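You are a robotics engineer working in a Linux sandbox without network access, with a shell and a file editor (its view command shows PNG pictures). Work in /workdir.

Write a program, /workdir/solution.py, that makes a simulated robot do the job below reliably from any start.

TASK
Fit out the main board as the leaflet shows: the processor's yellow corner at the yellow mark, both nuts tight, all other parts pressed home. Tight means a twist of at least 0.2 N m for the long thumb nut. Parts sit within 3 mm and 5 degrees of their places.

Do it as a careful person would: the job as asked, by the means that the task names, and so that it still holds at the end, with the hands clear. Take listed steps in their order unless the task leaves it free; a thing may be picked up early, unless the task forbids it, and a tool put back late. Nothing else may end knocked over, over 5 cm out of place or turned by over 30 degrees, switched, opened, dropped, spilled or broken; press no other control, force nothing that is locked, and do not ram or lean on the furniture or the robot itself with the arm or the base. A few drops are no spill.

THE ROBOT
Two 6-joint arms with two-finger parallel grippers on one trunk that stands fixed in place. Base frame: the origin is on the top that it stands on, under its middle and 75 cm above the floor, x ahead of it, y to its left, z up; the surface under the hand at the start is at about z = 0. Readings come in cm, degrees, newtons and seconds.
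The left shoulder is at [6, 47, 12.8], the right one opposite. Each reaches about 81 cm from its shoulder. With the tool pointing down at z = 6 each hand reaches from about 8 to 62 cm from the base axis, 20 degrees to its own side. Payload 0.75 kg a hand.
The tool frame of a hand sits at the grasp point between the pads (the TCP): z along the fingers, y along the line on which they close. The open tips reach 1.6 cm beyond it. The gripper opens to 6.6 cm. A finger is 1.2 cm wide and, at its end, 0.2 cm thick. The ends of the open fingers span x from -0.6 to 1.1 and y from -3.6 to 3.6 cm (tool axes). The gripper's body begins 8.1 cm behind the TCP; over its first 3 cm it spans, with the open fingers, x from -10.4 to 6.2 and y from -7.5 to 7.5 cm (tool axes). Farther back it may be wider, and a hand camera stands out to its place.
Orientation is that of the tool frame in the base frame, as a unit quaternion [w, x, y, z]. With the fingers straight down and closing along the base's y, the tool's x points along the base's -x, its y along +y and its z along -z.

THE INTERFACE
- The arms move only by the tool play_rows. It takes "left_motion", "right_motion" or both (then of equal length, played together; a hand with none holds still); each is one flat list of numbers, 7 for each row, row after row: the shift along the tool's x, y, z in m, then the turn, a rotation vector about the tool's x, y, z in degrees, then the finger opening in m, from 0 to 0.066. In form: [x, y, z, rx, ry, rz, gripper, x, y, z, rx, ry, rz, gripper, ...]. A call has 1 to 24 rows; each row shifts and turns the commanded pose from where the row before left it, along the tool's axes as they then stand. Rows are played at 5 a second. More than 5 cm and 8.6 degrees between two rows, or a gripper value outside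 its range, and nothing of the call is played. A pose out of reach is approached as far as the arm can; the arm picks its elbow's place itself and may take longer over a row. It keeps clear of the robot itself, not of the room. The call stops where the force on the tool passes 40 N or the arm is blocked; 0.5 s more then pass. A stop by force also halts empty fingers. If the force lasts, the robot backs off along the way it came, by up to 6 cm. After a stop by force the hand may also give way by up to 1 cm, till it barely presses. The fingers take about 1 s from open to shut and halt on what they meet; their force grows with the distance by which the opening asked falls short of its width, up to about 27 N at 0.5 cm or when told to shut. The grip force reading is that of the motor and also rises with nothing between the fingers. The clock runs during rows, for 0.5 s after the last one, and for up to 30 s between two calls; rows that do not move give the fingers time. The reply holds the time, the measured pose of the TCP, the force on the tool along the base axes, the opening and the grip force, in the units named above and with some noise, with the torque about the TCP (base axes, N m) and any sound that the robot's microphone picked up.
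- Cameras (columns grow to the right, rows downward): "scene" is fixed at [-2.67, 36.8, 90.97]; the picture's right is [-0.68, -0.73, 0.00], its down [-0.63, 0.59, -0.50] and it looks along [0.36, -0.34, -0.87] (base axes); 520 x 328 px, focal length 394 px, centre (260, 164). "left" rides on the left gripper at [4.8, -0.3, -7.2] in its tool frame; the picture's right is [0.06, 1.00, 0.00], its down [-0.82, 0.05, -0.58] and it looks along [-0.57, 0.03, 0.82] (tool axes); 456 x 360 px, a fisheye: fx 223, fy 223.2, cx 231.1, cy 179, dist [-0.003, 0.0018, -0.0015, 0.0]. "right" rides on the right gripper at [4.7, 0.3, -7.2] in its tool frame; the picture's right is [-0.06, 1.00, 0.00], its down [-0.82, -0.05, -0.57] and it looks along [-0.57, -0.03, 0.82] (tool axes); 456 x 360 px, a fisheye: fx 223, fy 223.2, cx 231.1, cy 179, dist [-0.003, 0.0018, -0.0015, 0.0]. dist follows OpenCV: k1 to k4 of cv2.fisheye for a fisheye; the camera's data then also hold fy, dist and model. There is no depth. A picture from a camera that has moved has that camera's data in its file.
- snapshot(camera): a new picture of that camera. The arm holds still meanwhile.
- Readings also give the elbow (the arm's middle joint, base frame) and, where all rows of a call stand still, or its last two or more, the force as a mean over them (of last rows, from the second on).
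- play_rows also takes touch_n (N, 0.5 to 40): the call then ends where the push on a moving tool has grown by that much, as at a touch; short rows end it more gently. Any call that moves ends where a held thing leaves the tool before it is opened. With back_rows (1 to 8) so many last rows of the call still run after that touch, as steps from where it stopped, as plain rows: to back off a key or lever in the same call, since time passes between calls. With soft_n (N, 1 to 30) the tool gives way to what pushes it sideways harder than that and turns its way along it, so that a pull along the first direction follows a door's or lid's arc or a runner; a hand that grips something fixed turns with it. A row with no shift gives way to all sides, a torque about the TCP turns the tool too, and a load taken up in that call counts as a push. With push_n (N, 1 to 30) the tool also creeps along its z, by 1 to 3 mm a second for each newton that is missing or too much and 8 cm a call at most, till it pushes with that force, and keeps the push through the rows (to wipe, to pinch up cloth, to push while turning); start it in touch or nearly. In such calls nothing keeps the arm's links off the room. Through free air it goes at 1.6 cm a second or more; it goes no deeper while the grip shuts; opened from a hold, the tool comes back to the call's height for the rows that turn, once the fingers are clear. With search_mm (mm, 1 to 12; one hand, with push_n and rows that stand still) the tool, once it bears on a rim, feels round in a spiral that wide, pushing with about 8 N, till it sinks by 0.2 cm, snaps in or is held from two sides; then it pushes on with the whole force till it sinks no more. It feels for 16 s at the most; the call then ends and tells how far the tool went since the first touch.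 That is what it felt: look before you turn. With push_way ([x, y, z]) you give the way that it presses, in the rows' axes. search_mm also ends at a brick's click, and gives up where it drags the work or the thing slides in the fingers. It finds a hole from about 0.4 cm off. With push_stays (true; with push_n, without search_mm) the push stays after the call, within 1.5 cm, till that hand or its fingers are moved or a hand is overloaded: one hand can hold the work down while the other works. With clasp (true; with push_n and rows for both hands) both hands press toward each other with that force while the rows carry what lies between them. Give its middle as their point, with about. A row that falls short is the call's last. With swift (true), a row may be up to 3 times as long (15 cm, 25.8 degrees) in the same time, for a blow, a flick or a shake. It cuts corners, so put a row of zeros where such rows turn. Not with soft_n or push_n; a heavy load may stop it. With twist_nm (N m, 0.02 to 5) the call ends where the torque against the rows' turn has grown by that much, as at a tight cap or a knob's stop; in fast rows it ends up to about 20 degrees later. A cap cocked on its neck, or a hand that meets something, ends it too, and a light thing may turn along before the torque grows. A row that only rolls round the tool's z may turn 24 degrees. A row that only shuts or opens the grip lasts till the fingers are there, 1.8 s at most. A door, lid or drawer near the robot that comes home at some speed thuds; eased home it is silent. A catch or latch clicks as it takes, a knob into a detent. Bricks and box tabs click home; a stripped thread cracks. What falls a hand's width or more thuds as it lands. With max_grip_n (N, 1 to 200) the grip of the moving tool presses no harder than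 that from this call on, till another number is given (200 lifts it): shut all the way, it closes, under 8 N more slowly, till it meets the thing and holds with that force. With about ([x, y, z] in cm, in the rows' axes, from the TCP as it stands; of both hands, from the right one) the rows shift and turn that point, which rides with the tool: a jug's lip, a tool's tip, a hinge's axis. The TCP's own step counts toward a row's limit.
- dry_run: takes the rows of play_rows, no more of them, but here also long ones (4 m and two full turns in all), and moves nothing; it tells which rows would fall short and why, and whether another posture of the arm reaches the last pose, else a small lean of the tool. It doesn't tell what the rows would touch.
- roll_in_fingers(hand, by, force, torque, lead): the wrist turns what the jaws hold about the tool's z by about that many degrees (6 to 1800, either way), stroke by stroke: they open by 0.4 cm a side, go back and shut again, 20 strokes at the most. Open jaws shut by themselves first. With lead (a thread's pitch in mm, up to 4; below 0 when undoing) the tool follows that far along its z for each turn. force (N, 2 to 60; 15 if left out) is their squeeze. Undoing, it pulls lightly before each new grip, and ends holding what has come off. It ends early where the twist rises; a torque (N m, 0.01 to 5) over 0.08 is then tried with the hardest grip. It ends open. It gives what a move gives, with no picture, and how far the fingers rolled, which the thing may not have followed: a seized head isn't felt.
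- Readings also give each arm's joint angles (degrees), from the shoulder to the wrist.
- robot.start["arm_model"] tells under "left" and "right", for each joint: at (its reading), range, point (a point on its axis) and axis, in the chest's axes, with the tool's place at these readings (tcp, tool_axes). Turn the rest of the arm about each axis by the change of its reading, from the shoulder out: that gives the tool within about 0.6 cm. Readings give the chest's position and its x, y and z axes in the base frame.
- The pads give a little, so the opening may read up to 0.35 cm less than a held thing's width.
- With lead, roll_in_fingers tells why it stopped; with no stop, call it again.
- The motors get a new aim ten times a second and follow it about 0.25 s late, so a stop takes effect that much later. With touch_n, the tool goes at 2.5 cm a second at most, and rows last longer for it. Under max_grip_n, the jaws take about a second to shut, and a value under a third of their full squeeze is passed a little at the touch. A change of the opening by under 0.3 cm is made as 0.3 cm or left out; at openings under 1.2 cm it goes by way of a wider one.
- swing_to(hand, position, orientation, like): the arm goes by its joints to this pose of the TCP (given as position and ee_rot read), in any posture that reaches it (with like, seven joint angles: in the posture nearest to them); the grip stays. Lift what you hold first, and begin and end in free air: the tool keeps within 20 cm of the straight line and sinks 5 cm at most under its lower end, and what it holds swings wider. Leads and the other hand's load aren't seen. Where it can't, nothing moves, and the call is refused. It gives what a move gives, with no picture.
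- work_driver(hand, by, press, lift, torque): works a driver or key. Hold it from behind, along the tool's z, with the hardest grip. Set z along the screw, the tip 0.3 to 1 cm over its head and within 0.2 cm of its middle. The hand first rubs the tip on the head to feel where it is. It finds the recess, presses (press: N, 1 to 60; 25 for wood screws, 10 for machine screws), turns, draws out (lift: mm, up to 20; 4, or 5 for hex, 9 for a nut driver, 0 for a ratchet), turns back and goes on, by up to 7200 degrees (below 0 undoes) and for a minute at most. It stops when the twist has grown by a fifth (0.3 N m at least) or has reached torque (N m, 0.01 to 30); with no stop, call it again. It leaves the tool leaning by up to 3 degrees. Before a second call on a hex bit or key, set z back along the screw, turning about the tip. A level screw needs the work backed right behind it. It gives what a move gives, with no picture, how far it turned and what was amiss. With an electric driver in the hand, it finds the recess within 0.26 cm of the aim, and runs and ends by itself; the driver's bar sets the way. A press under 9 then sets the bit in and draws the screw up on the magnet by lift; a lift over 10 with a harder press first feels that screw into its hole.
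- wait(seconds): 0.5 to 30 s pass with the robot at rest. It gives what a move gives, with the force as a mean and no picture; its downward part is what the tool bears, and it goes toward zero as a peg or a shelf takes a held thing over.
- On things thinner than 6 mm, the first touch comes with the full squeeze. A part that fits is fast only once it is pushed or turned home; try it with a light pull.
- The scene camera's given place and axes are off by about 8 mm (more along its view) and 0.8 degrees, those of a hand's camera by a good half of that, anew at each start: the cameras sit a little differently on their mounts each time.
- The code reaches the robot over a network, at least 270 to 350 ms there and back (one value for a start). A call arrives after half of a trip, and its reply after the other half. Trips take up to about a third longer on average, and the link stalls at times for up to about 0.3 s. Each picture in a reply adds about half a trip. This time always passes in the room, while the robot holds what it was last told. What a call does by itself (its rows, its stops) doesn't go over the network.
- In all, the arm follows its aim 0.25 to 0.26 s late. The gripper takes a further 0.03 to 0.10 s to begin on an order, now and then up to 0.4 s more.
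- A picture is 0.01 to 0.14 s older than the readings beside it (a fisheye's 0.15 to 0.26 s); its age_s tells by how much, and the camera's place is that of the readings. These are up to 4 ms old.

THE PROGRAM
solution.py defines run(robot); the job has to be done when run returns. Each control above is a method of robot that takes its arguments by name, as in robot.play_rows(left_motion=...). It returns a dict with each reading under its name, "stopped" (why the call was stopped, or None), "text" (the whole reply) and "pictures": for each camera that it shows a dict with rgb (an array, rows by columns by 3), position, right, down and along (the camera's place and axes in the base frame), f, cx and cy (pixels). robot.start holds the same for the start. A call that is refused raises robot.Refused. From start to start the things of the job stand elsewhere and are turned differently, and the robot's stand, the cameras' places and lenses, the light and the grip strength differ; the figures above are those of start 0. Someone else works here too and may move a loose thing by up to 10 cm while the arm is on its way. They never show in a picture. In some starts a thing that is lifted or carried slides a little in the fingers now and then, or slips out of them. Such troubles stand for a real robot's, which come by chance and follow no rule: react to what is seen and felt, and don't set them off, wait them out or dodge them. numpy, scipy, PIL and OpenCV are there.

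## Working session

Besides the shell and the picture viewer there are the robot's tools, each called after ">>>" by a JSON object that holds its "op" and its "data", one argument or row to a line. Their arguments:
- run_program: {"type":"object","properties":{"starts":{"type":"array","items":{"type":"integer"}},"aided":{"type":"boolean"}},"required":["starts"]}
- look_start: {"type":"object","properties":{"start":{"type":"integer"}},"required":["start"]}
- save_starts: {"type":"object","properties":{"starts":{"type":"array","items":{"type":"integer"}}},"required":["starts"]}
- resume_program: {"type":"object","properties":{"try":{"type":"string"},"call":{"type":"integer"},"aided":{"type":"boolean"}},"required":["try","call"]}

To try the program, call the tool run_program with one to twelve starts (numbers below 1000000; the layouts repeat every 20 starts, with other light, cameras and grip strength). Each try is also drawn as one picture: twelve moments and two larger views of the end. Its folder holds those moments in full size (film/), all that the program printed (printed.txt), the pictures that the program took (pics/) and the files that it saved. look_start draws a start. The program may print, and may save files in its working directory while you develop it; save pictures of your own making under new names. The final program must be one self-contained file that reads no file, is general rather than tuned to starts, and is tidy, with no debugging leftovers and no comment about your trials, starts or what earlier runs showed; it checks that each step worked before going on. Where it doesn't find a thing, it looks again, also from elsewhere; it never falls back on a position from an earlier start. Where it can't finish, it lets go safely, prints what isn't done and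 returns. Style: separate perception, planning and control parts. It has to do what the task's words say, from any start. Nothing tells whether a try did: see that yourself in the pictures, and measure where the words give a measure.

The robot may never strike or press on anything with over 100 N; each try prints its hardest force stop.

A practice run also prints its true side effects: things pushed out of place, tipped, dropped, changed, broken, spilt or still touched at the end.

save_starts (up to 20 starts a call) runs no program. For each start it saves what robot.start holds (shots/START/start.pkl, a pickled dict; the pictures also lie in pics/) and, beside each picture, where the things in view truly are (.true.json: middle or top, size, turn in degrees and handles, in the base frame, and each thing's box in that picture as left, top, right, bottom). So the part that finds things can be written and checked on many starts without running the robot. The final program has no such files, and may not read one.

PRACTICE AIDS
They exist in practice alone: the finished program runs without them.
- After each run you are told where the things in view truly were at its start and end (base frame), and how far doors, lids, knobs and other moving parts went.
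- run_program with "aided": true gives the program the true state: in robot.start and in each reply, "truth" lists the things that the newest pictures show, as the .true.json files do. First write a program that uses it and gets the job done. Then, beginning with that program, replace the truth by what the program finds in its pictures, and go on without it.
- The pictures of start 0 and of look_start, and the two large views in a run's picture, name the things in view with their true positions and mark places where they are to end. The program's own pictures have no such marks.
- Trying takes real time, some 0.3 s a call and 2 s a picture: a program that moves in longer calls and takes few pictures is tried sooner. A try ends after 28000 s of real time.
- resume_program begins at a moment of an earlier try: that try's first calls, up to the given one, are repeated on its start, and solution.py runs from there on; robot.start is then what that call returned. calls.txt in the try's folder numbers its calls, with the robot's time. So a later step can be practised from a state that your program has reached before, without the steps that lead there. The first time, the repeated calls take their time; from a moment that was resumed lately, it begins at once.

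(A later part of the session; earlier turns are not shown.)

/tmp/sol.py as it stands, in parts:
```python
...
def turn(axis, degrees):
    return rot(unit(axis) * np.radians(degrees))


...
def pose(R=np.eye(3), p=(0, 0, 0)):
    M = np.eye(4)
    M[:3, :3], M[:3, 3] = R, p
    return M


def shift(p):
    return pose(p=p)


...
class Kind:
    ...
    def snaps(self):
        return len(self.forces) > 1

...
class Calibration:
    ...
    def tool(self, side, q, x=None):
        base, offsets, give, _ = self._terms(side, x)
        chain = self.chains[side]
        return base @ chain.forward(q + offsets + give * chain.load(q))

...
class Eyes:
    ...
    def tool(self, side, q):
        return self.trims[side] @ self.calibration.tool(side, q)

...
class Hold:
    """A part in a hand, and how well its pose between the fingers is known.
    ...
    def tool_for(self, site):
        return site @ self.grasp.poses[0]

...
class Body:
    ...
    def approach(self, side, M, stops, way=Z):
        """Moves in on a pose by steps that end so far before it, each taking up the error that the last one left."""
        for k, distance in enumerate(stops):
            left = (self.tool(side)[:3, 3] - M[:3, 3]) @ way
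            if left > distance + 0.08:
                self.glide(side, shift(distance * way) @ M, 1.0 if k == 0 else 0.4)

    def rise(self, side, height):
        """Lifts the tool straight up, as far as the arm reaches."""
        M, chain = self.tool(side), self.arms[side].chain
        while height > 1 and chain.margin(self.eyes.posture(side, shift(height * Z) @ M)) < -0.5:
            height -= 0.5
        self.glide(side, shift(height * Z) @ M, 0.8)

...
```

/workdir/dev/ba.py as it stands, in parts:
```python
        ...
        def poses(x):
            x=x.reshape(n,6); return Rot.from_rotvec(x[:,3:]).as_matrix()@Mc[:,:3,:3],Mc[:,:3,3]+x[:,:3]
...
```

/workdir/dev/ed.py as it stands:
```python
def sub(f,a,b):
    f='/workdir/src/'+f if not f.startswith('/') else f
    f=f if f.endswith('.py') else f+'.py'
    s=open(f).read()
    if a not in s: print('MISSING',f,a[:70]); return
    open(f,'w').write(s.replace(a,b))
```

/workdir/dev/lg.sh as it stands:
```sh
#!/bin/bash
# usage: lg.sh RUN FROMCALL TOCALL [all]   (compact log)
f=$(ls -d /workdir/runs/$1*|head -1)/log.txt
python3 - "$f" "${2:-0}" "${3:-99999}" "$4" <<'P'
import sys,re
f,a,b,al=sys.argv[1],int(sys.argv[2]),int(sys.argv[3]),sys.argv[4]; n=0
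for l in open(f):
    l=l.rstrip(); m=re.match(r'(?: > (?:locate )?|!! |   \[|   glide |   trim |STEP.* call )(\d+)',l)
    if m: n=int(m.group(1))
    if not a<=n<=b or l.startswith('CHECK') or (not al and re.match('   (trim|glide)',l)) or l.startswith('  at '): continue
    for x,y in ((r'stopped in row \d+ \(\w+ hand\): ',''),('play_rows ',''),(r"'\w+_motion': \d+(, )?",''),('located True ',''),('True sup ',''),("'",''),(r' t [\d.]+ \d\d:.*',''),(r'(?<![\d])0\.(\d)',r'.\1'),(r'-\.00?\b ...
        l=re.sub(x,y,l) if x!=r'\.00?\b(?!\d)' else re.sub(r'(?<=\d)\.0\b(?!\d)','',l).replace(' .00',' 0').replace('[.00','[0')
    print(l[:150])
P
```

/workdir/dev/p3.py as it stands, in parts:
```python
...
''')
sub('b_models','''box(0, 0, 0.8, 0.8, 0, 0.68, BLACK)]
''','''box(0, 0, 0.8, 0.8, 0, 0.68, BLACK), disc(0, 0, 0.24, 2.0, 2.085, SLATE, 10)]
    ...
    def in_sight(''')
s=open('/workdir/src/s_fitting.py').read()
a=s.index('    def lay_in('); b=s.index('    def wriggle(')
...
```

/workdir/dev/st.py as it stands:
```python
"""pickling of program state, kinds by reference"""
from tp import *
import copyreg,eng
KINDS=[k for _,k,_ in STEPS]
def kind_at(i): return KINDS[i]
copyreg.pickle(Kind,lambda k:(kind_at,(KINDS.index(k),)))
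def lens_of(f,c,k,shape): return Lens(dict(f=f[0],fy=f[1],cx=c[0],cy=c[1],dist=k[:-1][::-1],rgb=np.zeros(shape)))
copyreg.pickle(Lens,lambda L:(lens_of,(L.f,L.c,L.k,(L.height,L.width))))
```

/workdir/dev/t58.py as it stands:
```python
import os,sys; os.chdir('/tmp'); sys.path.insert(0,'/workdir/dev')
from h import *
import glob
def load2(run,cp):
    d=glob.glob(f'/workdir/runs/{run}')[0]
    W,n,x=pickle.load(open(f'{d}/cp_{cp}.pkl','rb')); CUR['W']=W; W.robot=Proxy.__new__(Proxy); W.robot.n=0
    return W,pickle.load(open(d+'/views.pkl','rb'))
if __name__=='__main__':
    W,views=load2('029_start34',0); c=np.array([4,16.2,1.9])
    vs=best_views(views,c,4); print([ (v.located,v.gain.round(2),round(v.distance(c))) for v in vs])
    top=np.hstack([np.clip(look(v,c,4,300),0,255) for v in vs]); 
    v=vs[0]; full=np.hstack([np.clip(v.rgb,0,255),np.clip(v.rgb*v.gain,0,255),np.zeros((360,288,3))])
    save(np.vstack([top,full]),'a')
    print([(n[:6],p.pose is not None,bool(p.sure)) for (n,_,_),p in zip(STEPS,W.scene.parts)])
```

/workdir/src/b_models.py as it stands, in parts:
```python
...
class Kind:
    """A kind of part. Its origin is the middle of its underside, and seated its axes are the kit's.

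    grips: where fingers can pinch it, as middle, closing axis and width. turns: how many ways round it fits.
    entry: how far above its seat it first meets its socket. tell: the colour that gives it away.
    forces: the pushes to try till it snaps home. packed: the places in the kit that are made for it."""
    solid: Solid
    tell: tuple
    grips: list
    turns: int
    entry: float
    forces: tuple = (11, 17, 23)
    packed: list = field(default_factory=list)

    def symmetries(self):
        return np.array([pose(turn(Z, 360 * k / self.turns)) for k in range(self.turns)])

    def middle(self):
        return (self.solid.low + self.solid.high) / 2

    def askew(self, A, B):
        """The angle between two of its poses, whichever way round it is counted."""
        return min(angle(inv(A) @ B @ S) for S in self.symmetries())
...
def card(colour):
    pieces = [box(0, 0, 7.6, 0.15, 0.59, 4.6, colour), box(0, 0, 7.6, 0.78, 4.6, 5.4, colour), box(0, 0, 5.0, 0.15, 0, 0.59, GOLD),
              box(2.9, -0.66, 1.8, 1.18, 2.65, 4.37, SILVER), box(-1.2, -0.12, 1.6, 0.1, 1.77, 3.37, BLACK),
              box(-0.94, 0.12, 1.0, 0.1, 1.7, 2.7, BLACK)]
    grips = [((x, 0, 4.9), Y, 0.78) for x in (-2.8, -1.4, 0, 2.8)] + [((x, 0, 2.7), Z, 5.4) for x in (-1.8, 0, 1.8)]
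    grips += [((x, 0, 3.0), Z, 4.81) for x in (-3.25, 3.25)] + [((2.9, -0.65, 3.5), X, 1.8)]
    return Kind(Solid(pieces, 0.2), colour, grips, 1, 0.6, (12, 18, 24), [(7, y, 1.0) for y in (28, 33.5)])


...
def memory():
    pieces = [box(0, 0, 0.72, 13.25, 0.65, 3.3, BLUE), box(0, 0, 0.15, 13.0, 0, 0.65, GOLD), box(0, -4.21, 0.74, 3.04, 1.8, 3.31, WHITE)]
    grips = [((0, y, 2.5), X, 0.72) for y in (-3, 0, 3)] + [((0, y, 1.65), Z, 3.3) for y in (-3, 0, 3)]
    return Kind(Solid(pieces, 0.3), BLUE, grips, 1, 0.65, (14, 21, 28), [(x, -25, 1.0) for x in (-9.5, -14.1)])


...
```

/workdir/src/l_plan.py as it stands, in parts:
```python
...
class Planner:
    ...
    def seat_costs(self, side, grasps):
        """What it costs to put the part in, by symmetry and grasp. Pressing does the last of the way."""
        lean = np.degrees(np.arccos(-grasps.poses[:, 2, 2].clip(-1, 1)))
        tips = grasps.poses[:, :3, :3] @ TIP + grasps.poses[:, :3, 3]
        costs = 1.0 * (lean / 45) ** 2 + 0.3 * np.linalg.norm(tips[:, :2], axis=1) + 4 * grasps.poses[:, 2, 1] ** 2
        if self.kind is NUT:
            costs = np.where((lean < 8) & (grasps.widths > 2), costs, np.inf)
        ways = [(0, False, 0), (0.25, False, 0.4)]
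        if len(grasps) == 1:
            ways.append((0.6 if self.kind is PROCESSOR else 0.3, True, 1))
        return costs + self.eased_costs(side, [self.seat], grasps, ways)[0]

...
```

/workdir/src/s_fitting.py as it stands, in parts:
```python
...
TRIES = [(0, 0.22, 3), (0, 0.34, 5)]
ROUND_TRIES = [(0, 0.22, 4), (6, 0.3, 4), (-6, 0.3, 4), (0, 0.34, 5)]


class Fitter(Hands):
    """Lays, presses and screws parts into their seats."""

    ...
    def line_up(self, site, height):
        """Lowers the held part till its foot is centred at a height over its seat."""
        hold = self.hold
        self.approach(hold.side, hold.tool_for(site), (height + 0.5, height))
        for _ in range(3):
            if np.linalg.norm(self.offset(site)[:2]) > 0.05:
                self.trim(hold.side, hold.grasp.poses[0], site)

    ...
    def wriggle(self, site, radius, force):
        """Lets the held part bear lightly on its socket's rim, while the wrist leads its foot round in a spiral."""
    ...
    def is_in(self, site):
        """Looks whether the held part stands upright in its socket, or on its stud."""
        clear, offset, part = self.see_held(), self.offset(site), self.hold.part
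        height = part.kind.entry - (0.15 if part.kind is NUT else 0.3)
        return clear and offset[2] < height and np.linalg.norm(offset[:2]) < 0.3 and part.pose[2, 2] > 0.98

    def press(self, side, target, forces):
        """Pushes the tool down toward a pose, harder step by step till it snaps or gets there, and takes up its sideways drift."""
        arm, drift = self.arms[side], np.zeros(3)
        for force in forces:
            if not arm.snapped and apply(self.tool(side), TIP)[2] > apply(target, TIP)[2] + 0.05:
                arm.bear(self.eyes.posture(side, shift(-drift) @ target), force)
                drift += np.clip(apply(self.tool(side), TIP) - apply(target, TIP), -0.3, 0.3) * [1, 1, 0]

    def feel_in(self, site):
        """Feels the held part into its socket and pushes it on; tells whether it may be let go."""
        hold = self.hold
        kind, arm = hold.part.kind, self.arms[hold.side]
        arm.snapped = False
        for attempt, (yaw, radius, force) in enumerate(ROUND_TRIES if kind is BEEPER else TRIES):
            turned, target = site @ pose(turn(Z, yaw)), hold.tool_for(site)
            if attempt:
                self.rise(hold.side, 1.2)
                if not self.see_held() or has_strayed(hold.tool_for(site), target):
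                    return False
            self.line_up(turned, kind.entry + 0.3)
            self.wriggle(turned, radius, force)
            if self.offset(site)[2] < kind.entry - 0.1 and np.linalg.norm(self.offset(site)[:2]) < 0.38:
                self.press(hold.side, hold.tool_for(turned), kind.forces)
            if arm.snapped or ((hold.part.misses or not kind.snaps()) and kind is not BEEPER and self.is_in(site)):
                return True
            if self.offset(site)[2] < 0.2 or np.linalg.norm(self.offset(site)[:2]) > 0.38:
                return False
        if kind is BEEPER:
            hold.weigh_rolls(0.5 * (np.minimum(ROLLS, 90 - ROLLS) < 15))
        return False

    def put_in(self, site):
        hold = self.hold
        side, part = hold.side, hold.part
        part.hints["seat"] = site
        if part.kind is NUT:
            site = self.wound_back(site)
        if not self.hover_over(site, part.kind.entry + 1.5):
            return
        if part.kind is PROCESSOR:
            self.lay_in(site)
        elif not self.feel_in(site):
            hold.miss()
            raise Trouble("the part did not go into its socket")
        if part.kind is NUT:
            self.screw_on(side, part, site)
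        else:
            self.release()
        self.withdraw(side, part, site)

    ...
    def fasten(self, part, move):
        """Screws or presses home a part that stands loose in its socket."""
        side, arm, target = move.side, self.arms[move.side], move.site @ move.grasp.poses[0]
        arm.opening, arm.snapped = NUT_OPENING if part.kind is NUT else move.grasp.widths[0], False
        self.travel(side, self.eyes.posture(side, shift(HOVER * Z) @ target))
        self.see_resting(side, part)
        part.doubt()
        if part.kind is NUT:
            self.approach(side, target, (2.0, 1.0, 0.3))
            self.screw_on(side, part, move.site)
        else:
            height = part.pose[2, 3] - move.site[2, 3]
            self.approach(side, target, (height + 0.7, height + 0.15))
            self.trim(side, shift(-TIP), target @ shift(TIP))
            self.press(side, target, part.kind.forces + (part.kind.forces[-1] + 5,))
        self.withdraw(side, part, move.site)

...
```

```bash
cd /workdir/dev; cat cs.py | head -70; python3 cs.py 031 | cut -c1-230 | head -90
```

```text
from t58 import *
import re
rows=[]
for d in sorted(sum([glob.glob('/workdir/runs/%s_start*'%r) for r in sys.argv[1].split(',')],[])):
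    L=open(d+'/log.txt').read().split('\n'); step=None; cur=None
    dumps=sorted(int(os.path.basename(f)[:4]) for f in glob.glob(d+'/data/*_held.pkl'))
    for l in L:
        if l.startswith('STEP'): step=int(l.split()[1]); cur=None
        if step not in (13,14,15,16): continue
        if m:=re.match(r' > (\d+) seat (\w) w(\S+) t(\d+)',l):
            n=min([k for k in dumps if k>int(m[1])]+[9999])
            if n==9999: continue
            D=pickle.load(open(d+'/data/%04d_held.pkl'%n,'rb')); G=D['grasp'].poses[0]; p=apply(G,Hold.PADS)
            cur=dict(run=d[-10:-8]+d[-2:],call=int(m[1]),step=step,side=m[2],along=p[1] if step<15 else p[0],z=p[2],lean=np.degrees(np.arctan2(G[1 if step<15 else 0,2],-G[2,2])),ev=[],ok=False); rows.append(cur)
        elif l.startswith(' > '): cur=None
        if cur is None: continue
        if m:=re.match(r'   (wriggled|bore \d+) to \[(\S+) (\S+) (\S+) \|.*\] (\w+)',l):
            a,c=(float(m[3]),float(m[2])) if step<15 else (float(m[2]),float(m[3]))
            cur['ev'].append('%s(%d,%d,%d)'%(m[1][0],100*a,100*c,100*float(m[4])))
        if 'heard: snap' in l: cur['ok']=True
        if m:=re.search(r'tilt (\d+)/',l):
            cur['ev'].append('T%s'%m[1])
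for r in sorted(rows,key=lambda r:(r['step']>14,abs(r['along']))):
    if any(e[0]=='w' for e in r['ev']): print(r['run'],r['call'],r['step'],r['side'],'al %.1f z %.1f lean %.0f'%(r['along'],r['z'],r['lean']),'OK ' if r['ok'] else 'XX ',' '.join(r['ev'])[:95])
3159 581 13 r al 0.0 z 2.0 lean 0 XX  T1 w(4,4,61) T1 w(2,2,56) T1
3149 644 14 r al 0.0 z 1.9 lean -4 XX  T3 w(5,-18,35) b(7,-17,35) b(7,-16,34) b(16,-4,31) T3 T27
3152 796 13 r al -0.0 z 2.1 lean 2 XX  T2 w(0,9,40) b(4,8,34) b(6,7,34) b(6,7,27) T2 w(-3,5,21) b(-6,2,4) T2
3150 641 13 r al 0.0 z 2.1 lean 2 XX  T2 w(9,-4,50) b(11,-3,46) b(11,-3,46) b(9,-5,30) T2 w(-1,-4,24) b(-2,-1,20) b(-2,-2,9) b(-2,-4,
3159 624 14 r al 0.0 z 2.1 lean 1 OK  T1 w(0,0,54) b(-3,-1,14)
3150 669 13 r al 0.0 z 2.0 lean -4 XX  T1 w(3,-8,36) b(3,-8,28) b(3,-8,26) b(-2,-6,8) T2 T2
3150 702 14 r al -0.0 z 2.1 lean 2 OK  T2 w(-4,9,73) T1 w(4,-8,41) b(3,-7,12)
3152 865 14 r al 0.0 z 2.1 lean 0 XX  T1 w(3,2,54) b(3,4,52) b(7,1,38) b(4,2,20) T1 T1
3149 629 14 r al 0.0 z 2.0 lean 0 XX  T1 w(2,-5,49) b(-2,-2,40) b(-2,-4,19) b(-5,-1,-4) T5
3154 617 13 r al 0.0 z 1.9 lean 1 XX  T2 w(0,1,44) b(0,2,40) b(-1,1,27) b(-1,1,26) T2 T2
3158 578 13 r al 0.0 z 2.4 lean 17 OK  T1 w(-8,2,41) b(-5,5,32) b(-14,1,-7)
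3153 614 14 r al 0.0 z 2.1 lean -1 OK  T0 w(5,0,52) b(6,1,47) b(1,-1,10)
3146 535 14 r al -0.0 z 2.0 lean -0 OK  T1 w(11,-4,48) b(10,-1,43) b(7,-3,33) b(6,-4,32) T3 w(6,-3,42) b(8,-3,31) b(2,-3,3)
3153 586 13 r al 0.0 z 2.2 lean 5 OK  T1 w(1,-2,33) b(5,0,26) b(1,-2,-6)
3157 622 13 r al -0.0 z 1.8 lean -0 XX  T1 w(7,-3,47) b(6,-1,43) b(1,-2,26) b(3,-3,13) T2 T2
3157 596 13 r al 0.0 z 2.1 lean 2 XX  T2 w(-2,5,50) b(7,4,45) b(11,3,42) b(9,3,31) T1 w(-4,2,33) b(1,4,27) b(-1,2,15) b(-2,2,0) T6
3144 510 13 r al 0.0 z 2.1 lean -0 OK  T0 w(-12,2,48) b(-7,2,24) b(-11,2,2)
3146 512 13 r al -0.0 z 2.0 lean -0 OK  T2 w(4,-8,50) b(5,-4,24)
3157 655 14 r al -0.0 z 2.1 lean 1 OK  T2 w(7,-1,56) T1 w(3,1,54) b(4,3,47) b(7,2,17)
3152 821 13 r al 0.0 z 1.9 lean 4 XX  T1 w(2,-3,43) b(5,-3,42) b(5,0,33) b(0,-1,27) T1 T1
3149 597 13 r al 0.0 z 2.0 lean 0 OK  T1 w(4,-3,49) b(2,0,42) b(3,0,40) b(2,-3,22) T2 w(-15,-4,12) b(-10,-2,-17)
3152 883 14 r al 0.0 z 1.9 lean 1 XX  T1 w(-3,-1,50) b(-4,0,27) b(-6,0,27) b(-2,-2,3) T2 T2
3158 560 13 r al -0.1 z 2.4 lean 15 XX  T1 w(-4,-4,45) b(-1,-1,37) b(3,-5,26) b(3,-2,17) T2
3158 608 14 r al -0.1 z 2.4 lean 16 OK  T2 w(-10,-3,47) b(-7,-1,33) b(-8,-3,2)
3154 593 13 r al 0.1 z 2.1 lean 2 XX  T2 w(-2,0,53) b(5,3,45) b(5,2,45) b(3,2,34) T2 w(-7,1,33) b(-3,0,26) b(-6,0,18) b(-6,-1,17) T6
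3159 603 13 r al 0.1 z 2.2 lean 0 OK  T2 w(-1,7,54) b(0,9,16)
3156 603 13 r al 0.1 z 2.2 lean 1 OK  T3 w(0,1,67) T2 w(5,-1,51) b(4,1,23)
3153 555 13 r al -0.1 z 2.2 lean -0 XX  T1 w(-5,3,38) b(-5,1,38) b(0,-1,34) b(4,1,34) T4 w(-16,3,34) b(4,1,28) b(5,1,30) b(-2,2,20) T4
3149 683 14 r al -0.1 z 3.2 lean 3 XX  T5 w(-6,-3,27) b(3,1,23) b(4,2,17) b(0,-3,-3) T1 T1
3149 715 14 r al 0.1 z 2.5 lean 15 OK  T1 w(-20,-2,38) b(-11,-1,21) b(-18,-3,-15)
3154 701 14 r al 0.1 z 2.2 lean 3 XX  T2 w(-2,9,59) T2 T2 w(-3,6,55) b(-4,9,53) b(-9,9,39) b(-8,9,22) T3 T3
3140 533 13 r al 0.1 z 2.0 lean -2 OK  T3 w(-5,-1,51) b(1,1,28) b(1,1,27) b(1,0,26) T3 w(-3,-2,34) b(-4,-2,9)
3156 634 14 r al -0.1 z 2.3 lean 0 XX  T1 w(14,-7,72) T2 w(3,-6,57) T1
3140 569 14 r al 0.1 z 2.1 lean 0 OK  T2 w(2,-1,40) b(5,0,32) b(-2,2,16) b(-5,-2,-13)
3154 652 14 r al 0.1 z 2.3 lean 1 XX  T2 w(2,2,59) T2 w(3,3,60) T2
3156 682 14 r al -0.1 z 2.3 lean -2 OK  T4 w(-1,1,81) T4 T5 w(3,-20,52) b(8,-20,24)
3154 677 14 r al 0.1 z 2.3 lean 0 XX  T3 w(1,5,60) T2 T2 w(2,5,56) T2 T2
3156 659 14 r al -0.1 z 2.4 lean -1 XX  T1 w(9,-1,59) T1 T1 w(11,-1,60) T1 T1
3152 844 13 r al 0.2 z 2.4 lean -1 OK  T2 w(-15,4,30) b(-6,6,14) b(-9,3,-15)
3144 536 14 r al -0.2 z 1.8 lean -0 OK  T1 w(3,-2,46) b(-1,0,26) b(-1,0,26) b(-2,-1,22) T6 w(-9,-4,33) b(-4,-4,-1)
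3154 750 15 l al 0.0 z 4.4 lean -1 OK  T2 w(-6,10,21) b(-7,1,-13)
3154 785 16 l al 0.0 z 4.3 lean -4 XX  T1 w(-23,-11,34) b(-21,-11,2) T3 T2
3149 785 16 l al 0.0 z 4.4 lean 0 XX  T2 w(-11,-8,30) b(-13,-22,25) b(-11,-10,22) b(-15,22,-31) T7
3144 594 15 l al 0.0 z 5.4 lean 0 OK  T0 w(-12,1,44) b(-10,-26,38) b(1,7,-2)
3146 645 16 l al -0.0 z 4.5 lean -1 XX  T1 w(-2,3,37) b(7,-22,36) b(5,-12,37) b(4,4,34) T3 T3
3144 656 16 l al 0.0 z 4.4 lean 1 OK  T1 w(-7,8,33) b(3,-3,26) b(-5,22,-22)
3157 681 15 l al 0.0 z 4.5 lean -1 OK  T1 w(-5,-4,40) b(-6,-3,24) b(-8,11,-4)
3150 810 16 l al -0.0 z 4.5 lean -2 OK  T1 w(-18,3,34) b(-17,-13,13) b(-16,-2,-8)
3156 791 16 l al -0.0 z 5.3 lean 1 OK  T1 w(-7,-5,23) b(-3,-8,8) b(-8,5,-21)
3153 679 15 l al 0.0 z 4.3 lean -5 OK  T0 w(-9,11,46) b(-11,-15,11)
3140 618 15 l al -0.0 z 5.1 lean 0 OK  T2 w(-8,4,40) b(1,-7,34) b(-9,6,-8)
3158 680 16 l al -0.0 z 4.5 lean -1 OK  T1 w(-11,-4,37) b(-8,-6,-6)
3150 793 16 l al -0.1 z 4.5 lean 0 XX  T1 w(-7,-5,32) b(-19,0,-5) T3
3146 624 15 l al -0.1 z 4.3 lean 1 OK  T1 w(-5,0,41) b(-1,-18,22) b(-9,-1,1)
3154 770 16 l al -0.1 z 4.4 lean 0 XX  T1 w(-8,-9,47) b(-38,-21,21) b(-41,-13,21) b(-42,-4,6) T5
3150 745 15 l al -0.1 z 5.1 lean 45 OK  T2 w(2,-18,42) b(-3,-24,21) b(-14,-8,-7)
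3149 736 15 l al 0.1 z 4.5 lean -2 OK  T2 w(-11,13,43) b(-9,-8,22) b(-15,6,-8)
3146 665 16 l al 0.1 z 4.4 lean 2 OK  T1 w(0,-2,36) b(2,-7,-7)
3159 691 15 r al -0.1 z 5.1 lean 2 OK  T1 w(-5,-9,30) b(-9,-14,-6)
3153 662 15 l al 0.1 z 4.4 lean 0 XX  T0 w(-3,-2,46) b(-20,-12,30) b(-36,-9,19) b(-38,-11,19) T5
3149 801 16 l al -0.1 z 3.8 lean -6 OK  T1 w(-2,6,36) b(-4,1,-1)
3156 735 15 l al -0.1 z 4.5 lean 0 OK  T1 w(-15,-6,43) b(-20,-1,4)
3153 700 16 l al -0.1 z 4.4 lean -0 OK  T0 w(-10,-1,38) b(-4,-14,22) b(-7,0,-2)
3158 659 15 l al -0.1 z 5.3 lean 0 OK  T1 w(-11,10,42) b(-4,-4,-5)
3159 666 15 r al -0.1 z 5.4 lean -0 XX  T1 w(-13,-19,44) b(7,-10,35) b(8,-5,42) b(6,-9,25) T3 w(-14,-24,5) T3
3140 664 16 l al 0.1 z 4.9 lean 31 OK  T1 w(-1,-6,40) b(9,-13,28) b(2,2,2)
3157 740 16 l al 0.2 z 4.0 lean 2 OK  T1 w(5,20,37) b(2,-21,16) b(-3,25,-18)
3146 595 15 l al -0.2 z 4.5 lean 1 XX  T1 w(-1,5,32) b(5,-18,30) b(5,-17,28) b(5,-13,27) T3 w(-12,-8,27) b(-4,-24,28) b(-4,-21,28) b(-
3152 951 15 r al -1.3 z 4.2 lean -5 XX  T1 w(-3,1,37) b(-26,-3,-1) T3 T3
3152 933 15 r al -1.4 z 4.4 lean 0 XX  T1 w(-14,-1,23) b(-38,9,-7) T5
3159 1043 16 r al -2.7 z 4.5 lean -0 XX  T1 w(1,-1,51) T2 T2 w(-40,-4,-21) T5 T3
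3159 741 16 r al -2.7 z 4.5 lean -5 XX  T0 w(-31,-3,4) b(-36,10,-7) T5 T4
3159 888 16 r al -2.7 z 5.1 lean -0 XX  T0 w(-38,-2,0) T4 T4
3152 1146 16 r al -2.7 z 5.1 lean 0 XX  T0 w(-50,2,-9) T6
3159 726 16 r al -2.8 z 4.7 lean 0 XX  T0 w(-38,3,-3) T4
3152 1046 16 r al -2.8 z 4.6 lean -1 XX  T1 w(-37,-6,0) T4 T4
3152 1093 16 r al -2.8 z 4.5 lean -0 XX  T0 w(-47,-5,-17) T6 T6
3159 934 16 r al -2.8 z 4.6 lean -0 XX  T1 w(-56,-4,-18) T6 T6
3159 789 16 r al -2.8 z 4.5 lean -0 XX  T1 w(-41,-9,-24) T6 T5
3159 998 16 r al -2.9 z 4.7 lean -3 XX  T1 w(-48,2,-16) T5 T4
3159 843 16 r al -2.9 z 5.3 lean 0 XX  T1 w(-54,3,-17) T7 T7
3152 1004 16 r al -3.0 z 4.5 lean 0 XX  T0 w(-34,0,-5) T4
3159 981 16 r al -3.0 z 4.7 lean -1 XX  T1 w(-37,4,-14) T6 T6
```

```bash
cd /workdir/dev; cat h.py | head -220; cat part.py; cat full.py
```

```text
"""harness: logging proxy, checkpoints"""
from st import *
import eng, traceback, resource
LOG=open('log.txt','a',buffering=1)
def log(*a): print(*a,file=LOG)
CUR={}
class Proxy:
    def __init__(s,robot,n=0): s.r=robot; s.n=n; s.start=robot.start; s.Refused=robot.Refused; s.t=0
    def __getattr__(s,name):
        f=getattr(s.r,name)
        def g(**k):
            t0=time.time(); r=f(**k); CUR[name]=CUR.get(name,0)+time.time()-t0; s.n+=1; s.truth=r.get('truth') or getattr(s,'truth',None); s.last=r; s.t=r.get('time_s',s.t)
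            o={a:(len(b)//7 if a.endswith('motion') else b) for a,b in k.items() if a!='push_way'}
            extra=[l for l in r['text'].split('\n') if l.strip() and 'joints allow' not in l and not l.startswith('stopped') and not any(l.startswith(p) for p in ('time_s','left_','right_','chest','stops so far','stopped in'))] if name!='snapshot' else []
            if extra or r.get('stopped') or 'push_n' in k: log(f'   [{s.n}] {name} {o} {(r.get("stopped") or "").replace("the commanded pose is now the measured one","SYNC")} ',' / '.join(extra)[:400])
            return r
        return g
def checkpoint(W,name,**extra):
    r=W.robot; W.robot=None
    for a in W.arms.values(): a.robot=None; a.reply={k:v for k,v in a.reply.items() if k not in('pictures',)}
    pickle.dump((W,r.n,extra),open(f'cp_{name}.pkl','wb')); log('CHECKPOINT',name,'call',r.n)
    W.robot=r
    for a in W.arms.values(): a.robot=r
def restore(robot,path):
    W,n,extra=pickle.load(open(path,'rb')); W.robot=Proxy(robot,n)
    for a in W.arms.values(): a.robot=W.robot
    return W,extra
def desc(m):
    T=m.site@m.grasp.poses[0]; return f"{m.action[:5]} {m.side[0]} w{m.grasp.widths[0]:.1f} t{np.degrees(np.arccos(min(1,-T[2,2]))):.0f}{'lo' if T[2,0]<-0.2 else ''} c{m.cost:.1f}"+(f" @{m.site[0,3]:.1f},{m.site[1,3]:.1f} up{m.site[2,:3].round(1).tolist()}" if m.action in('stage','shove') else '')
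def fmt(d): return '[%.2f %.2f %.2f | %.1f %.1f %.1f]'%(*d[:3],*np.degrees(d[3:]))
SHOTS=[]
def shot(W,view,part,label):
    SHOTS.append((overlay(view,[(part.kind.solid,part.pose)],W.scene.surroundings(part),2,part.middle(),75 if part.kind.solid.radius<4.5 else 130)[::1],label))
    ims=[cv2.resize(i,(300,300),interpolation=cv2.INTER_AREA) for i,_ in SHOTS[-1:]]; im=ims[0].copy(); cv2.putText(im,f'{W.robot.n} {label}',(3,13),0,0.45,(255,0,0),1)
    os.makedirs('shots',exist_ok=True); cv2.imwrite(f'shots/{W.robot.n:04d}.png',im[...,::-1]); SHOTS.clear()
_look=Body.look
def look2(self,side):
    v=_look(self,side); CUR['view']=v; CUR['W']=self; return v
Body.look=look2
_confirm=eng.confirm
def tr(W,part):
    T=getattr(W.robot,'truth',None)
    if not T or 'o' not in CUR: return ''
    T=T['things'] if isinstance(T,dict) else T
    c=[t for t in T if KIND.get(NAMES.get(t['name'])) is part.kind]
    if not c: return 'T-'
    t=min(c,key=lambda t:np.linalg.norm(np.array(t['centre'])-CUR['o']-part.middle())); d=part.middle()-np.array(t['centre'])+CUR['o']
    return 'T err[%.2f %.2f %.2f] yaw %d/%.0f tilt %d/%.0f'%(*d,t['yaw'],np.degrees(np.arctan2(part.pose[1,0],part.pose[0,0])),t['tilt'],np.degrees(np.arccos(min(1,part.pose[2,2]))))
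START=int(os.getcwd().split('start')[-1]) if 'start' in os.getcwd() else 0
CUR['o']=np.array([37.5,3+{4:-5,5:-5,12:-10,14:-10,17:-10,19:-10,18:10}.get(START%20,0),0])
def dump(tag,scene,part,view,**k):
    os.makedirs('data',exist_ok=True); T=getattr(CUR['W'].robot,'truth',None)
    pickle.dump(dict(view=view,poses=[p.pose for p in scene.parts],i=scene.parts.index(part),truth=T,o=CUR['o'],**k),open(f"data/{CUR['W'].robot.n:04d}_{tag}.pkl",'wb'))
def confirm2(scene,part,view):
    dump('confirm',scene,part,view); M=part.pose; r=_confirm(scene,part,view); log('  confirm',r,part.sure,'located',view.located,fmt(difference(part.pose,M)),tr(CUR['W'],part)); shot(CUR['W'],view,part,'confirm'); return r
eng.confirm=confirm=confirm2
Hold.update0=Hold.update
def update2(self,views,bodies,tool):
    W=CUR['W']
    if self.part.kind is BEEPER and len(views)==1: log('  beeper',f'w {W.arms[self.side].width:.2f}',tr(W,self.part)); shot(W,views[-1],self.part,'held'); return True
    dump('held',W.scene,self.part,views,tool=tool,grasp=self.grasp,cov=self.covariance,hands=[(W.arms[s].width,W.tool(s)) for s in SIDES]); r=Hold.update0(self,views,bodies,tool)
    log(f'  held{len(views)} {r} m',' '.join('%.2f'%m for m in self.merits),'' if all(v.located for v in views) else 'noloc',fmt(self.change) if r else fmt(self.slip) if len(self.merits)>1 else '',f'w {W.arms[self.side].width:.2f}',tr(W,self.part)); shot(W,views[-1],self.part,'held'); return r
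Hold.update=update2
_glide=Body.glide
def glide2(self,side,M,*a,**k):
    _glide(self,side,M,*a,**k); log(f'   glide {self.robot.n} err',fmt(difference(self.tool(side),M)),'F',self.arms[side].reply[side+'_force'])
Body.glide=glide2

def observe(W,side,target,label,n=1,dist=13,half=2.5,taken=None):
    taken=[] if taken is None else taken; ims=[]
    for i in range(n):
        g=viewpoint(W.eyes,W.room(),side,W.arms[side].q,np.array(target,float),dist,taken,W.rng,-0.5,2.0)
        W.swing(side,g); v=W.look(side); taken.append(unit(v.pose[:3,3]-target)); snap(W,v,target,label,half)
def snap(W,v,target,label,half=2.5):
    im=np.clip(look(v,target,half,300),0,255).astype(np.uint8); cv2.putText(im,f'{W.robot.n} {label}',(3,13),0,0.45,(255,0,0),1)
    os.makedirs('shots',exist_ok=True); cv2.imwrite(f'shots/{W.robot.n:04d}.png',im[...,::-1])

def wrap(cls,name,before=None,after=None):
    f=getattr(cls,name)
    def g(self,*a,**k):
        if before: before(self,*a,**k)
        r=f(self,*a,**k)
        if after: after(self,r,*a,**k)
        return r
    setattr(cls,name,g)
for _n in ('onward','pick','fasten','shove'): wrap(Planner,_n,None,lambda P,m,*a:(log(' >',CUR['W'].robot.n,desc(m) if m else 'NO MOVE'),CUR.update(site=m.site) if m else 0))
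def _held(): W=CUR['W']; return fmt(difference(W.hold.carried(W.tool(W.hold.side)),CUR['site'])) if W.hold else ''
def _tip(A): return (apply(CUR['W'].tool(A.side),TIP)-CUR['site'][:3,3]).round(2)
wrap(Fitter,"wriggle",lambda W,s,*a:log('   wriggle from',_held()),lambda W,r,s,*a:log('   wriggled to',_held(),W.arms[W.hold.side].snapped))
wrap(Arm,'torque',None,lambda A,r:log('   torque %.2f q6 %.0f w %.2f'%(r,np.degrees(A.q[5]),A.width),tr(CUR['W'],CUR['part'])))
wrap(Arm,'bear',None,lambda A,r,g,f:log('   bore',f,'to',_held() or _tip(A),A.snapped))
wrap(Arm,'twist',None,lambda A,r,*a,**k:log('   twist',r,'q6 %.0f'%np.degrees(A.q[5]),_tip(A),'w',A.width,A.reply[A.side+'_ft_torque'][2],tr(CUR['W'],CUR['part'])))
wrap(Body,'trim',None,lambda W,r,side,grip,goal,*a:log('   trim',W.robot.n,fmt(difference(W.tool(side)@inv(grip),goal))))
wrap(Job,'bring_home',lambda W,p,*a:CUR.update(part=p,W=W))
wrap(Body,'locate',lambda W,p:None if p.sure else log(' > locate',W.robot.n,p.place),lambda W,r,p:log('  at',p.middle().round(2),'up',p.pose[2,:3].round(2),p.sure))
wrap(Hands,'close_on',lambda W,side,*a:CUR.update(t0=W.tool(side)),lambda W,r,side,p,g:log('   closed',fmt(difference(CUR['t0'],p.pose@g.poses[0])),'then',fmt(difference(W.tool(side),CUR['t0']))))
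_al=eng.align_to_fingers
def al2(view,tool,*a):
    f=_al(view,tool,*a); log('   fingers %.2f n %d'%(f.match,f.count),fmt(difference(f.pose,tool))); return f
eng.align_to_fingers=al2
wrap(Hands,'inspect',lambda W:log(' >',W.robot.n,'inspect'))
wrap(Scene,'slide',lambda S,D:log('   BOARD moved',fmt(difference(inv(D),np.eye(4)))))
_follow=Arm.follow
def follow2(A,path,*a,**k):
    q0=A.q.copy(); r=_follow(A,path,*a,**k)
    if r:
        with open('follow.pkl','ab') as f: pickle.dump((A.robot.n,A.side,q0,np.array(path[-2:]),A.aim.copy(),A.q.copy(),A.bias.copy(),A.chain.load(A.q)),f)
    return r
Arm.follow=follow2
eng.print=lambda *a:log('!!',CUR['W'].robot.n,*a)
_fp=eng.find_parts
def fp2(scene,parts,views,rng,*a):
    if len(parts)>1: pickle.dump(views,open('views.pkl','wb'))
    _fp(scene,parts,views,rng,*a)
    if len(parts)==1: p=parts[0]; log('   find',len(views),'views',None if p.pose is None else (p.middle().round(2),p.pose[2,:3].round(2),p.sure,tr(CUR['W'],p)))
eng.find_parts=fp2
def steps(W,names=None,first=0):
    for i,(n,k,s) in enumerate(STEPS):
        if i<first or (names and i not in names): continue
        log('STEP',i,n,'call',W.robot.n,'t',W.robot.t,time.strftime('%H:%M:%S'),'rss %d cpu %.0f rows %.0f snap %.0f'%(resource.getrusage(0).ru_maxrss/1024,time.process_time(),CUR.get('play_rows',0),CUR.get('snapshot',0))); checkpoint(W,str(i))
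        if not W.install(n,k,s):
            log('FAILED',n); break
def guarded(f):
    def run(robot):
        try: f(robot)
        except Exception: log(traceback.format_exc())
    return run
import sys; sys.path.insert(0,'/workdir/dev')
from h import *
PLAN={105:[16,1],12:[16,1],115:[1],116:[6,1],10:[1],0:[1,7,8]}
@guarded
def run(robot):
    W=Job(Proxy(robot)); CUR['W']=W; W.SETBACKS=4
    W.explore()
    for i in PLAN[START]: steps(W,[i])
    log('END',W.robot.n,W.robot.t,time.strftime('%H:%M:%S'),'rss %d cpu %.0f'%(resource.getrusage(0).ru_maxrss/1024,time.process_time()))
import sys; sys.path.insert(0,'/workdir/dev')
from h import *
_rec=Job.recover
def rec(W):
    if W.robot.n>1150: raise RuntimeError('too long')
    _rec(W)
Job.recover=rec
@guarded
def run(robot):
    W=Job(Proxy(robot)); CUR['W']=W; W.SETBACKS=9
    W.persist('look',lambda _:W.explore()); steps(W)
    checkpoint(W,'end')
    W.persist('clear',lambda _:W.stand_clear())
    log('END',W.robot.n,W.robot.t,time.strftime('%H:%M:%S'),'rss %d cpu %.0f'%(resource.getrusage(0).ru_maxrss/1024,time.process_time()))
```

```bash
cd /workdir/runs; for d in 0{27,28,29,30,31}_start*; do [ -f $d/log.txt ] && awk -v D=$d '/^STEP/{s=$2} /^ > /{on=0} /^ > [0-9]+ faste/{ if (s>=13) {on=1; printf "\n%s s%s %s %s %s %s", D, s, $2,$4,$5,$6} } on&&/bore/{printf " | %s %s%s%s%s %s", $2,$4,$5,$6,$7,$NF} on&&/confirm/{printf " C%s %s",$2,$(NF)} on&&/heard/{printf " SND"}' $d/log.txt; done | cut -c1-260 | head -60
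```

```text
028_start12 s16 179 l w5.4 t0 CTrue 4/4 SND | 12 [-0.0.095.43]True True
029_start25 s13 531 r w5.4 t0 CTrue 2/2 | 14 [0.0.13.53]False False SND | 21 [-0.16-0.093.19]True True
029_start27 s14 774 r w5.4 t0 CTrue 2/3 SND | 14 [0.03-0.053.42] True
031_start49 s14 696 r w5.4 t0 CTrue 1/2 | 14 [0.090.093.7] False | 21 [0.080.093.68]False False | 28 [0.040.023.67]False False | 33 [0.010.013.65]False False CTrue 1/2
031_start50 s13 684 r w5.4 t0 CTrue 2/2 | 14 [0.180.013.66]False False | 21 [0.220.043.53]False False | 28 [0.05-0.013.52] False SND | 33 [-0.35-0.193.25]True True
031_start52 s14 900 r w5.4 t0 CTrue 2/2 | 14 [0.040.113.64]False False | 21 [-0.04-0.023.65]False False | 28 [-0.14-0.023.66]False False SND | 33 [-0.030.053.35]True True
031_start52 s15 965 l w5.4 t0 CTrue 3/3 SND | 12 [0.10.35.48]True True
031_start54 s13 632 r w5.4 t0 CTrue 2/2 | 14 [0.140.083.62]False False SND | 21 [-0.13-0.3.33]True True
031_start54 s14 730 r w5.4 t0 CTrue 3/2 | 14 [0.150.063.62]False False | 21 [0.110.053.61]False False | 28 [0.020.053.57]False False SND | 33 [-0.24-0.13.3] True
031_start54 s16 800 l w5.4 t0 CTrue 2/2 SND | 12 [0.310.155.45]True True
031_start57 s13 637 r w5.4 t0 CTrue 2/2 | 14 [0.030.043.61]False False | 21 [0.030.023.59]False False SND | 28 [-0.04-0.033.25]True True
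```

```bash
cd /workdir/runs; cat /tmp/f.sh; bash /tmp/f.sh 031_start54 652 745 | cut -c1-170 | head -90
```

```text
#!/bin/bash
/workdir/dev/lg.sh $1 $2 $3 | grep -v -E "torque|closed|fingers |twist False|^ wr<" | sed -E 's/\[[-. 0-9]+\|[-. 0-9]+\] (w |T)/\1/; s/ yaw [-0-9]+\/[-0-9]+//; s/np\.|array//g' | cut -c1-130
 > 652 seat r w.7 t2 c.1
 held1 True m 1.19 1.20 w .59 T[-.08 .07 .14] tilt 2/0
 wr> [.02 .02 .59 | 0 -.2 .4]
 held1 True m 1.15 1.18 w .59 T[-.11 .06 .04] tilt 2/1
 wr> [.03 .03 .60 | .1 -.1 .1]
!! 671 second memory module: did not go into its socket
 held1 True m 1.10 1.14 w .59 T[-.14 .11 .05] tilt 2/1
 > 673 inspect
 held2 True m .67 .93 w .59 T[-.09 .06 -.11] tilt 54/50
 > 677 seat r w.7 t4 c1.2
 held1 True m 1.01 1.13 w .59 T[-.15 .12 .15] tilt 3/2
 wr> [.05 .01 .60 | .1 -.3 .1]
 held1 True m 1.19 1.21 w .59 T[-.13 .08 .10] tilt 2/1
 held1 True m 1.15 1.17 w .59 T[-.09 .09 .07] tilt 2/2
 wr> [.05 .02 .57 | .1 -.1 .0]
 held1 True m 1.19 1.22 w .59 T[-.12 .13 .09] tilt 2/1
!! 695 second memory module: did not go into its socket
 held1 True m 1.10 1.10 w .59 T[-.08 0 .06] tilt 2/1
 > 697 inspect
 held2 True m .89 .89 w .59 T[-.15 .10 -.06] tilt 55/53
 > 701 seat r w.7 t4 c4.1
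 held1 True m 1.18 1.20 w .59 T[-.12 .09 .13] tilt 2/0
 wr> [.09 -.02 .59 | 0 -.3 .1]
 held1 True m 1.12 1.19 w .59 T[-.09 .10 .12] tilt 2/1
 held1 True m 1.21 1.27 w .59 T[-.15 .10 .13] tilt 2/1
 wr> [.06 -.03 .55 | 0 -.1 .2]
 bore 14 to [.09 -.04 .53 | .0 -.2 0]
 bore 21 to [.09 -.09 .39 | .0 0 0]
 bore 28 to [.09 -.08 .22 | -.1 0 0]
 held1 True m 1.15 1.18 w .59 T[-.09 -.01 -.17] tilt 3/2
 confirm False False T[-.09 -.01 -.17] tilt 3/2
!! 726 second memory module: is not where it should be
 > locate 726 [-7.393 -4.607 3. ]
 find 2 views (([-7.43, -4.51, 5.06]), ([-.02, .03, 1. ]), True_, T[-.13 .09 -.04] tilt 3/2)
 > 730 faste r w5.4 t0 c.1
 confirm ok T[-.14 .11 -.07] tilt 3/2
 bore 14 to [.15 .06 3.62]
 bore 21 to [.11 .05 3.61]
 bore 28 to [.02 .05 3.57]
 [740] heard: snap
 bore 33 to [-.24 -.1 3.3 ] True
STEP 15 red card call 741
 > 741 pick l w.8 t1 c.5
 confirm ok T[-.10 .18 -.01] tilt 2/1
```

```bash
cd /workdir/runs; cat > /tmp/hz.py <<'E'
import re,glob,sys,numpy as np
from collections import defaultdict
S=defaultdict(list)
for d in sorted(glob.glob('/workdir/runs/%s_start*'%sys.argv[1])):
    step=None; ctx=None; k=0
    for l in open(d+'/log.txt'):
        if l.startswith('STEP'): step=int(l.split()[1])
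        if m:=re.match(r' > \d+ (\w+)',l): ctx=m[1]; k=0
        if (m:=re.search(r'T err\[(\S+) (\S+) (\S+)\]',l)) and step is not None:
            tag='held1' if 'held1 True' in l else 'confirm' if 'confirm True' in l else None
            if tag:
                S[step,ctx,tag,min(k,1) if tag=='held1' else 0].append([float(v) for v in m.groups()]); k+=tag=='held1'
for key in sorted(S,key=str):
    if key[0] in map(int,sys.argv[2].split(',')) and len(S[key])>3:
        A=np.array(S[key]); print(key,len(A),np.median(A,0).round(2),(1.48*np.median(abs(A-np.median(A,0)),0)).round(2))
E
python3 /tmp/hz.py 031 3,6,13,14,15,16
```

```text
(13, 'pick', 'confirm', 0) 13 [ 0.01 -0.02  0.08] [0.25 0.13 0.06]
(13, 'pick', 'held1', 0) 10 [-0.04 -0.08 -0.03] [0.24 0.1  0.04]
(13, 'seat', 'confirm', 0) 4 [-0.18 -0.16  0.01] [0.16 0.1  0.07]
(13, 'seat', 'held1', 0) 20 [ 0.02 -0.02 -0.05] [0.17 0.11 0.08]
(13, 'seat', 'held1', 1) 17 [ 0.01 -0.04 -0.18] [0.25 0.13 0.13]
(14, 'faste', 'confirm', 0) 4 [-0.06 -0.02 -0.01] [0.13 0.07 0.05]
(14, 'pick', 'confirm', 0) 14 [-0.04 -0.05  0.07] [0.26 0.08 0.07]
(14, 'pick', 'held1', 0) 10 [ 0.04 -0.1   0.02] [0.13 0.13 0.05]
(14, 'seat', 'held1', 0) 20 [0.04 0.01 0.  ] [0.11 0.09 0.14]
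(14, 'seat', 'held1', 1) 25 [-0.08  0.05  0.07] [0.1  0.07 0.07]
(15, 'hand', 'held1', 0) 11 [0.03 0.06 0.08] [0.03 0.09 0.06]
(15, 'pick', 'confirm', 0) 15 [-0.05 -0.05 -0.01] [0.16 0.07 0.04]
(15, 'pick', 'held1', 0) 15 [-0.05 -0.02 -0.05] [0.13 0.16 0.07]
(15, 'seat', 'held1', 0) 16 [-0.02  0.04 -0.05] [0.08 0.1  0.04]
(15, 'seat', 'held1', 1) 6 [ 0.14  0.04 -0.18] [0.06 0.04 0.19]
(16, 'hand', 'held1', 0) 29 [ 0.03  0.08 -0.03] [0.06 0.1  0.07]
(16, 'pick', 'confirm', 0) 16 [-0.04  0.06 -0.03] [0.16 0.16 0.07]
(16, 'pick', 'held1', 0) 14 [-0.05  0.04 -0.04] [0.14 0.13 0.07]
(16, 'seat', 'held1', 0) 27 [ 0.06  0.05 -0.1 ] [0.04 0.07 0.06]
(16, 'seat', 'held1', 1) 8 [-0.1   0.1  -0.18] [0.07 0.03 0.13]
(3, 'pick', 'confirm', 0) 20 [ 0.    0.04 -0.02] [0.07 0.08 0.01]
(3, 'pick', 'held1', 0) 17 [-0.02  0.02 -0.04] [0.09 0.06 0.07]
(3, 'seat', 'held1', 0) 12 [ 0.08  0.04 -0.03] [0.04 0.02 0.06]
(3, 'stage', 'confirm', 0) 7 [-0.09  0.11 -0.06] [0.04 0.   0.03]
(3, 'stage', 'held1', 0) 7 [-0.02  0.09 -0.07] [0.07 0.1  0.04]
(6, 'pick', 'confirm', 0) 8 [-0.02  0.   -0.03] [0.02 0.04 0.01]
(6, 'pick', 'held1', 0) 4 [-0.02  0.02  0.  ] [0.07 0.01 0.01]
(6, 'stage', 'confirm', 0) 4 [ 0.    0.01 -0.04] [0.03 0.07 0.01]
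(6, 'stage', 'held1', 0) 4 [0.02 0.   0.02] [0.01 0.02 0.05]
```

```bash
cd /workdir/dev; cp -r ../src /tmp/src_backup_2200; cat ed.py; cat t58.py | head -40; cat > /tmp/e1.py <<'E'
from ed import *
sub('b_models','''    forces: the pushes to try till it snaps home. packed: the places in the kit that are made for it."""''','''    forces: the pushes to try till it snaps home. packed: the places in the kit that are made for it.
    crossing: for a part that goes into a slot, the turn in degrees at which its foot lies on both rims."""''')
sub('b_models','''    packed: list = field(default_factory=list)
''','''    packed: list = field(default_factory=list)
    crossing: float = 0
''')
sub('b_models','''[(7, y, 1.0) for y in (28, 33.5)])''','''[(7, y, 1.0) for y in (28, 33.5)], 10)''')
sub('b_models','''[(x, -25, 1.0) for x in (-9.5, -14.1)])''','''[(x, -25, 1.0) for x in (-9.5, -14.1)], 4)''')
sub('l_plan','''        """What it costs to put the part in, by symmetry and grasp. Pressing does the last of the way."""
        lean = np.degrees(np.arccos(-grasps.poses[:, 2, 2].clip(-1, 1)))
        tips = grasps.poses[:, :3, :3] @ TIP + grasps.poses[:, :3, 3]
        costs = 1.0 * (lean / 45) ** 2 + 0.3 * np.linalg.norm(tips[:, :2], axis=1) + 4 * grasps.poses[:, 2, 1] ** 2
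''','''        """What it costs to put the part in, by symmetry and grasp. A long part that is held near an end tips in the fingers."""
        lean = np.degrees(np.arccos(-grasps.poses[:, 2, 2].clip(-1, 1)))
        aside = np.linalg.norm((grasps.poses @ [*Hold.PADS, 1])[:, :2], axis=1)
        costs = (lean / 45) ** 2 + 0.3 * aside + 4 * grasps.poses[:, 2, 1] ** 2
        if self.kind.crossing:
            costs += 6 * (aside - 0.7).clip(0)
''')
sub('s_fitting','''            if arm.snapped or ((hold.part.misses or not kind.snaps()) and kind is not BEEPER and self.is_in(site)):''','''            if arm.snapped or ((hold.part.misses or not kind.snaps()) and kind is not BEEPER and self.is_in(site)):''')
sub('s_fitting','''    def put_in(self, site):
''','''    def feel_rim(self, site):
        """Rests the held part's foot across its slot; gives the seat at the height at which that shows it to be."""
        hold, crossed = self.hold, site @ pose(turn(Z, self.hold.part.kind.crossing))
        entry = hold.part.kind.entry
        self.approach(hold.side, hold.tool_for(crossed), (entry + 0.8, entry + 0.3))
        self.wriggle(shift(-0.1 * Z) @ crossed, 0, 3)
        return shift((self.offset(site)[2] - entry) * Z) @ site

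    def slot_in(self, site):
        """Feels the held part into its slot and pushes it on, as hard as the grip allows; tells whether it may be let go."""
        hold, felt = self.hold, self.feel_rim(site)
        kind, arm = hold.part.kind, self.arms[hold.side]
        arm.snapped = False
        for _, radius, force in TRIES:
            self.rise(hold.side, 1.1)
            self.line_up(felt, kind.entry + 0.3)
            self.wriggle(shift(-0.1 * Z) @ felt, radius, force)
            offset = self.offset(felt)
            if not arm.snapped and (abs(offset @ kind.grips[0][1]) > 0.27 or np.linalg.norm(offset[:2]) > 0.5):
                return False
            if offset[2] < kind.entry - 0.12:
                self.press(hold.side, hold.tool_for(felt), kind.forces[:2])
                hold.grasp.poses = (inv(shift(CATCH * Z) @ site) @ self.tool(hold.side))[None]
                return True
        return False

    def put_in(self, site):
''')
sub('s_fitting','''        elif not self.feel_in(site):
''','''        elif not (self.slot_in if part.kind.crossing else self.feel_in)(site):
''')
sub('s_fitting','''ROUND_TRIES = [(0, 0.22, 4), (6, 0.3, 4), (-6, 0.3, 4), (0, 0.34, 5)]
''','''ROUND_TRIES = [(0, 0.22, 4), (6, 0.3, 4), (-6, 0.3, 4), (0, 0.34, 5)]

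# How far above its seat a part rests in its slot before it has snapped in.
CATCH = 0.3
''')
sub('s_fitting','''part.kind.forces + (part.kind.forces[-1] + 5,))''','''np.r_[part.kind.forces, part.kind.forces[-1] + np.array([5, 10])])''')
E
python3 /tmp/e1.py 2>&1 | tail -5; cp /tmp/e1.py . ; python3 e1.py 2>&1 | tail -3; grep -n "CATCH\|crossing" ../src/* | cut -c1-140
```

```text
def sub(f,a,b):
    f='/workdir/src/'+f if not f.startswith('/') else f
    f=f if f.endswith('.py') else f+'.py'
    s=open(f).read()
    if a not in s: print('MISSING',f,a[:70]); return
    open(f,'w').write(s.replace(a,b))
import os,sys; os.chdir('/tmp'); sys.path.insert(0,'/workdir/dev')
from h import *
import glob
def load2(run,cp):
    d=glob.glob(f'/workdir/runs/{run}')[0]
    W,n,x=pickle.load(open(f'{d}/cp_{cp}.pkl','rb')); CUR['W']=W; W.robot=Proxy.__new__(Proxy); W.robot.n=0
    return W,pickle.load(open(d+'/views.pkl','rb'))
if __name__=='__main__':
    W,views=load2('029_start34',0); c=np.array([4,16.2,1.9])
    vs=best_views(views,c,4); print([ (v.located,v.gain.round(2),round(v.distance(c))) for v in vs])
    top=np.hstack([np.clip(look(v,c,4,300),0,255) for v in vs]); 
    v=vs[0]; full=np.hstack([np.clip(v.rgb,0,255),np.clip(v.rgb*v.gain,0,255),np.zeros((360,288,3))])
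    save(np.vstack([top,full]),'a')
    print([(n[:6],p.pose is not None,bool(p.sure)) for (n,_,_),p in zip(STEPS,W.scene.parts)])
Traceback (most recent call last):
  File "/tmp/e1.py", line 1, in <module>
    from ed import *
ModuleNotFoundError: No module named 'ed'
../src/b_models.py:93:    crossing: for a part that goes into a slot, the turn in degrees at which its foot lies on both rims."""
../src/b_models.py:101:    crossing: float = 0
../src/l_plan.py:95:        if self.kind.crossing:
../src/s_fitting.py:16:CATCH = 0.3
../src/s_fitting.py:94:        hold, crossed = self.hold, site @ pose(turn(Z, self.hold.part.kind.crossing))
../src/s_fitting.py:114:                hold.grasp.poses = (inv(shift(CATCH * Z) @ site) @ self.tool(hold.side))[None]
../src/s_fitting.py:128:        elif not (self.slot_in if part.kind.crossing else self.feel_in)(site):
```

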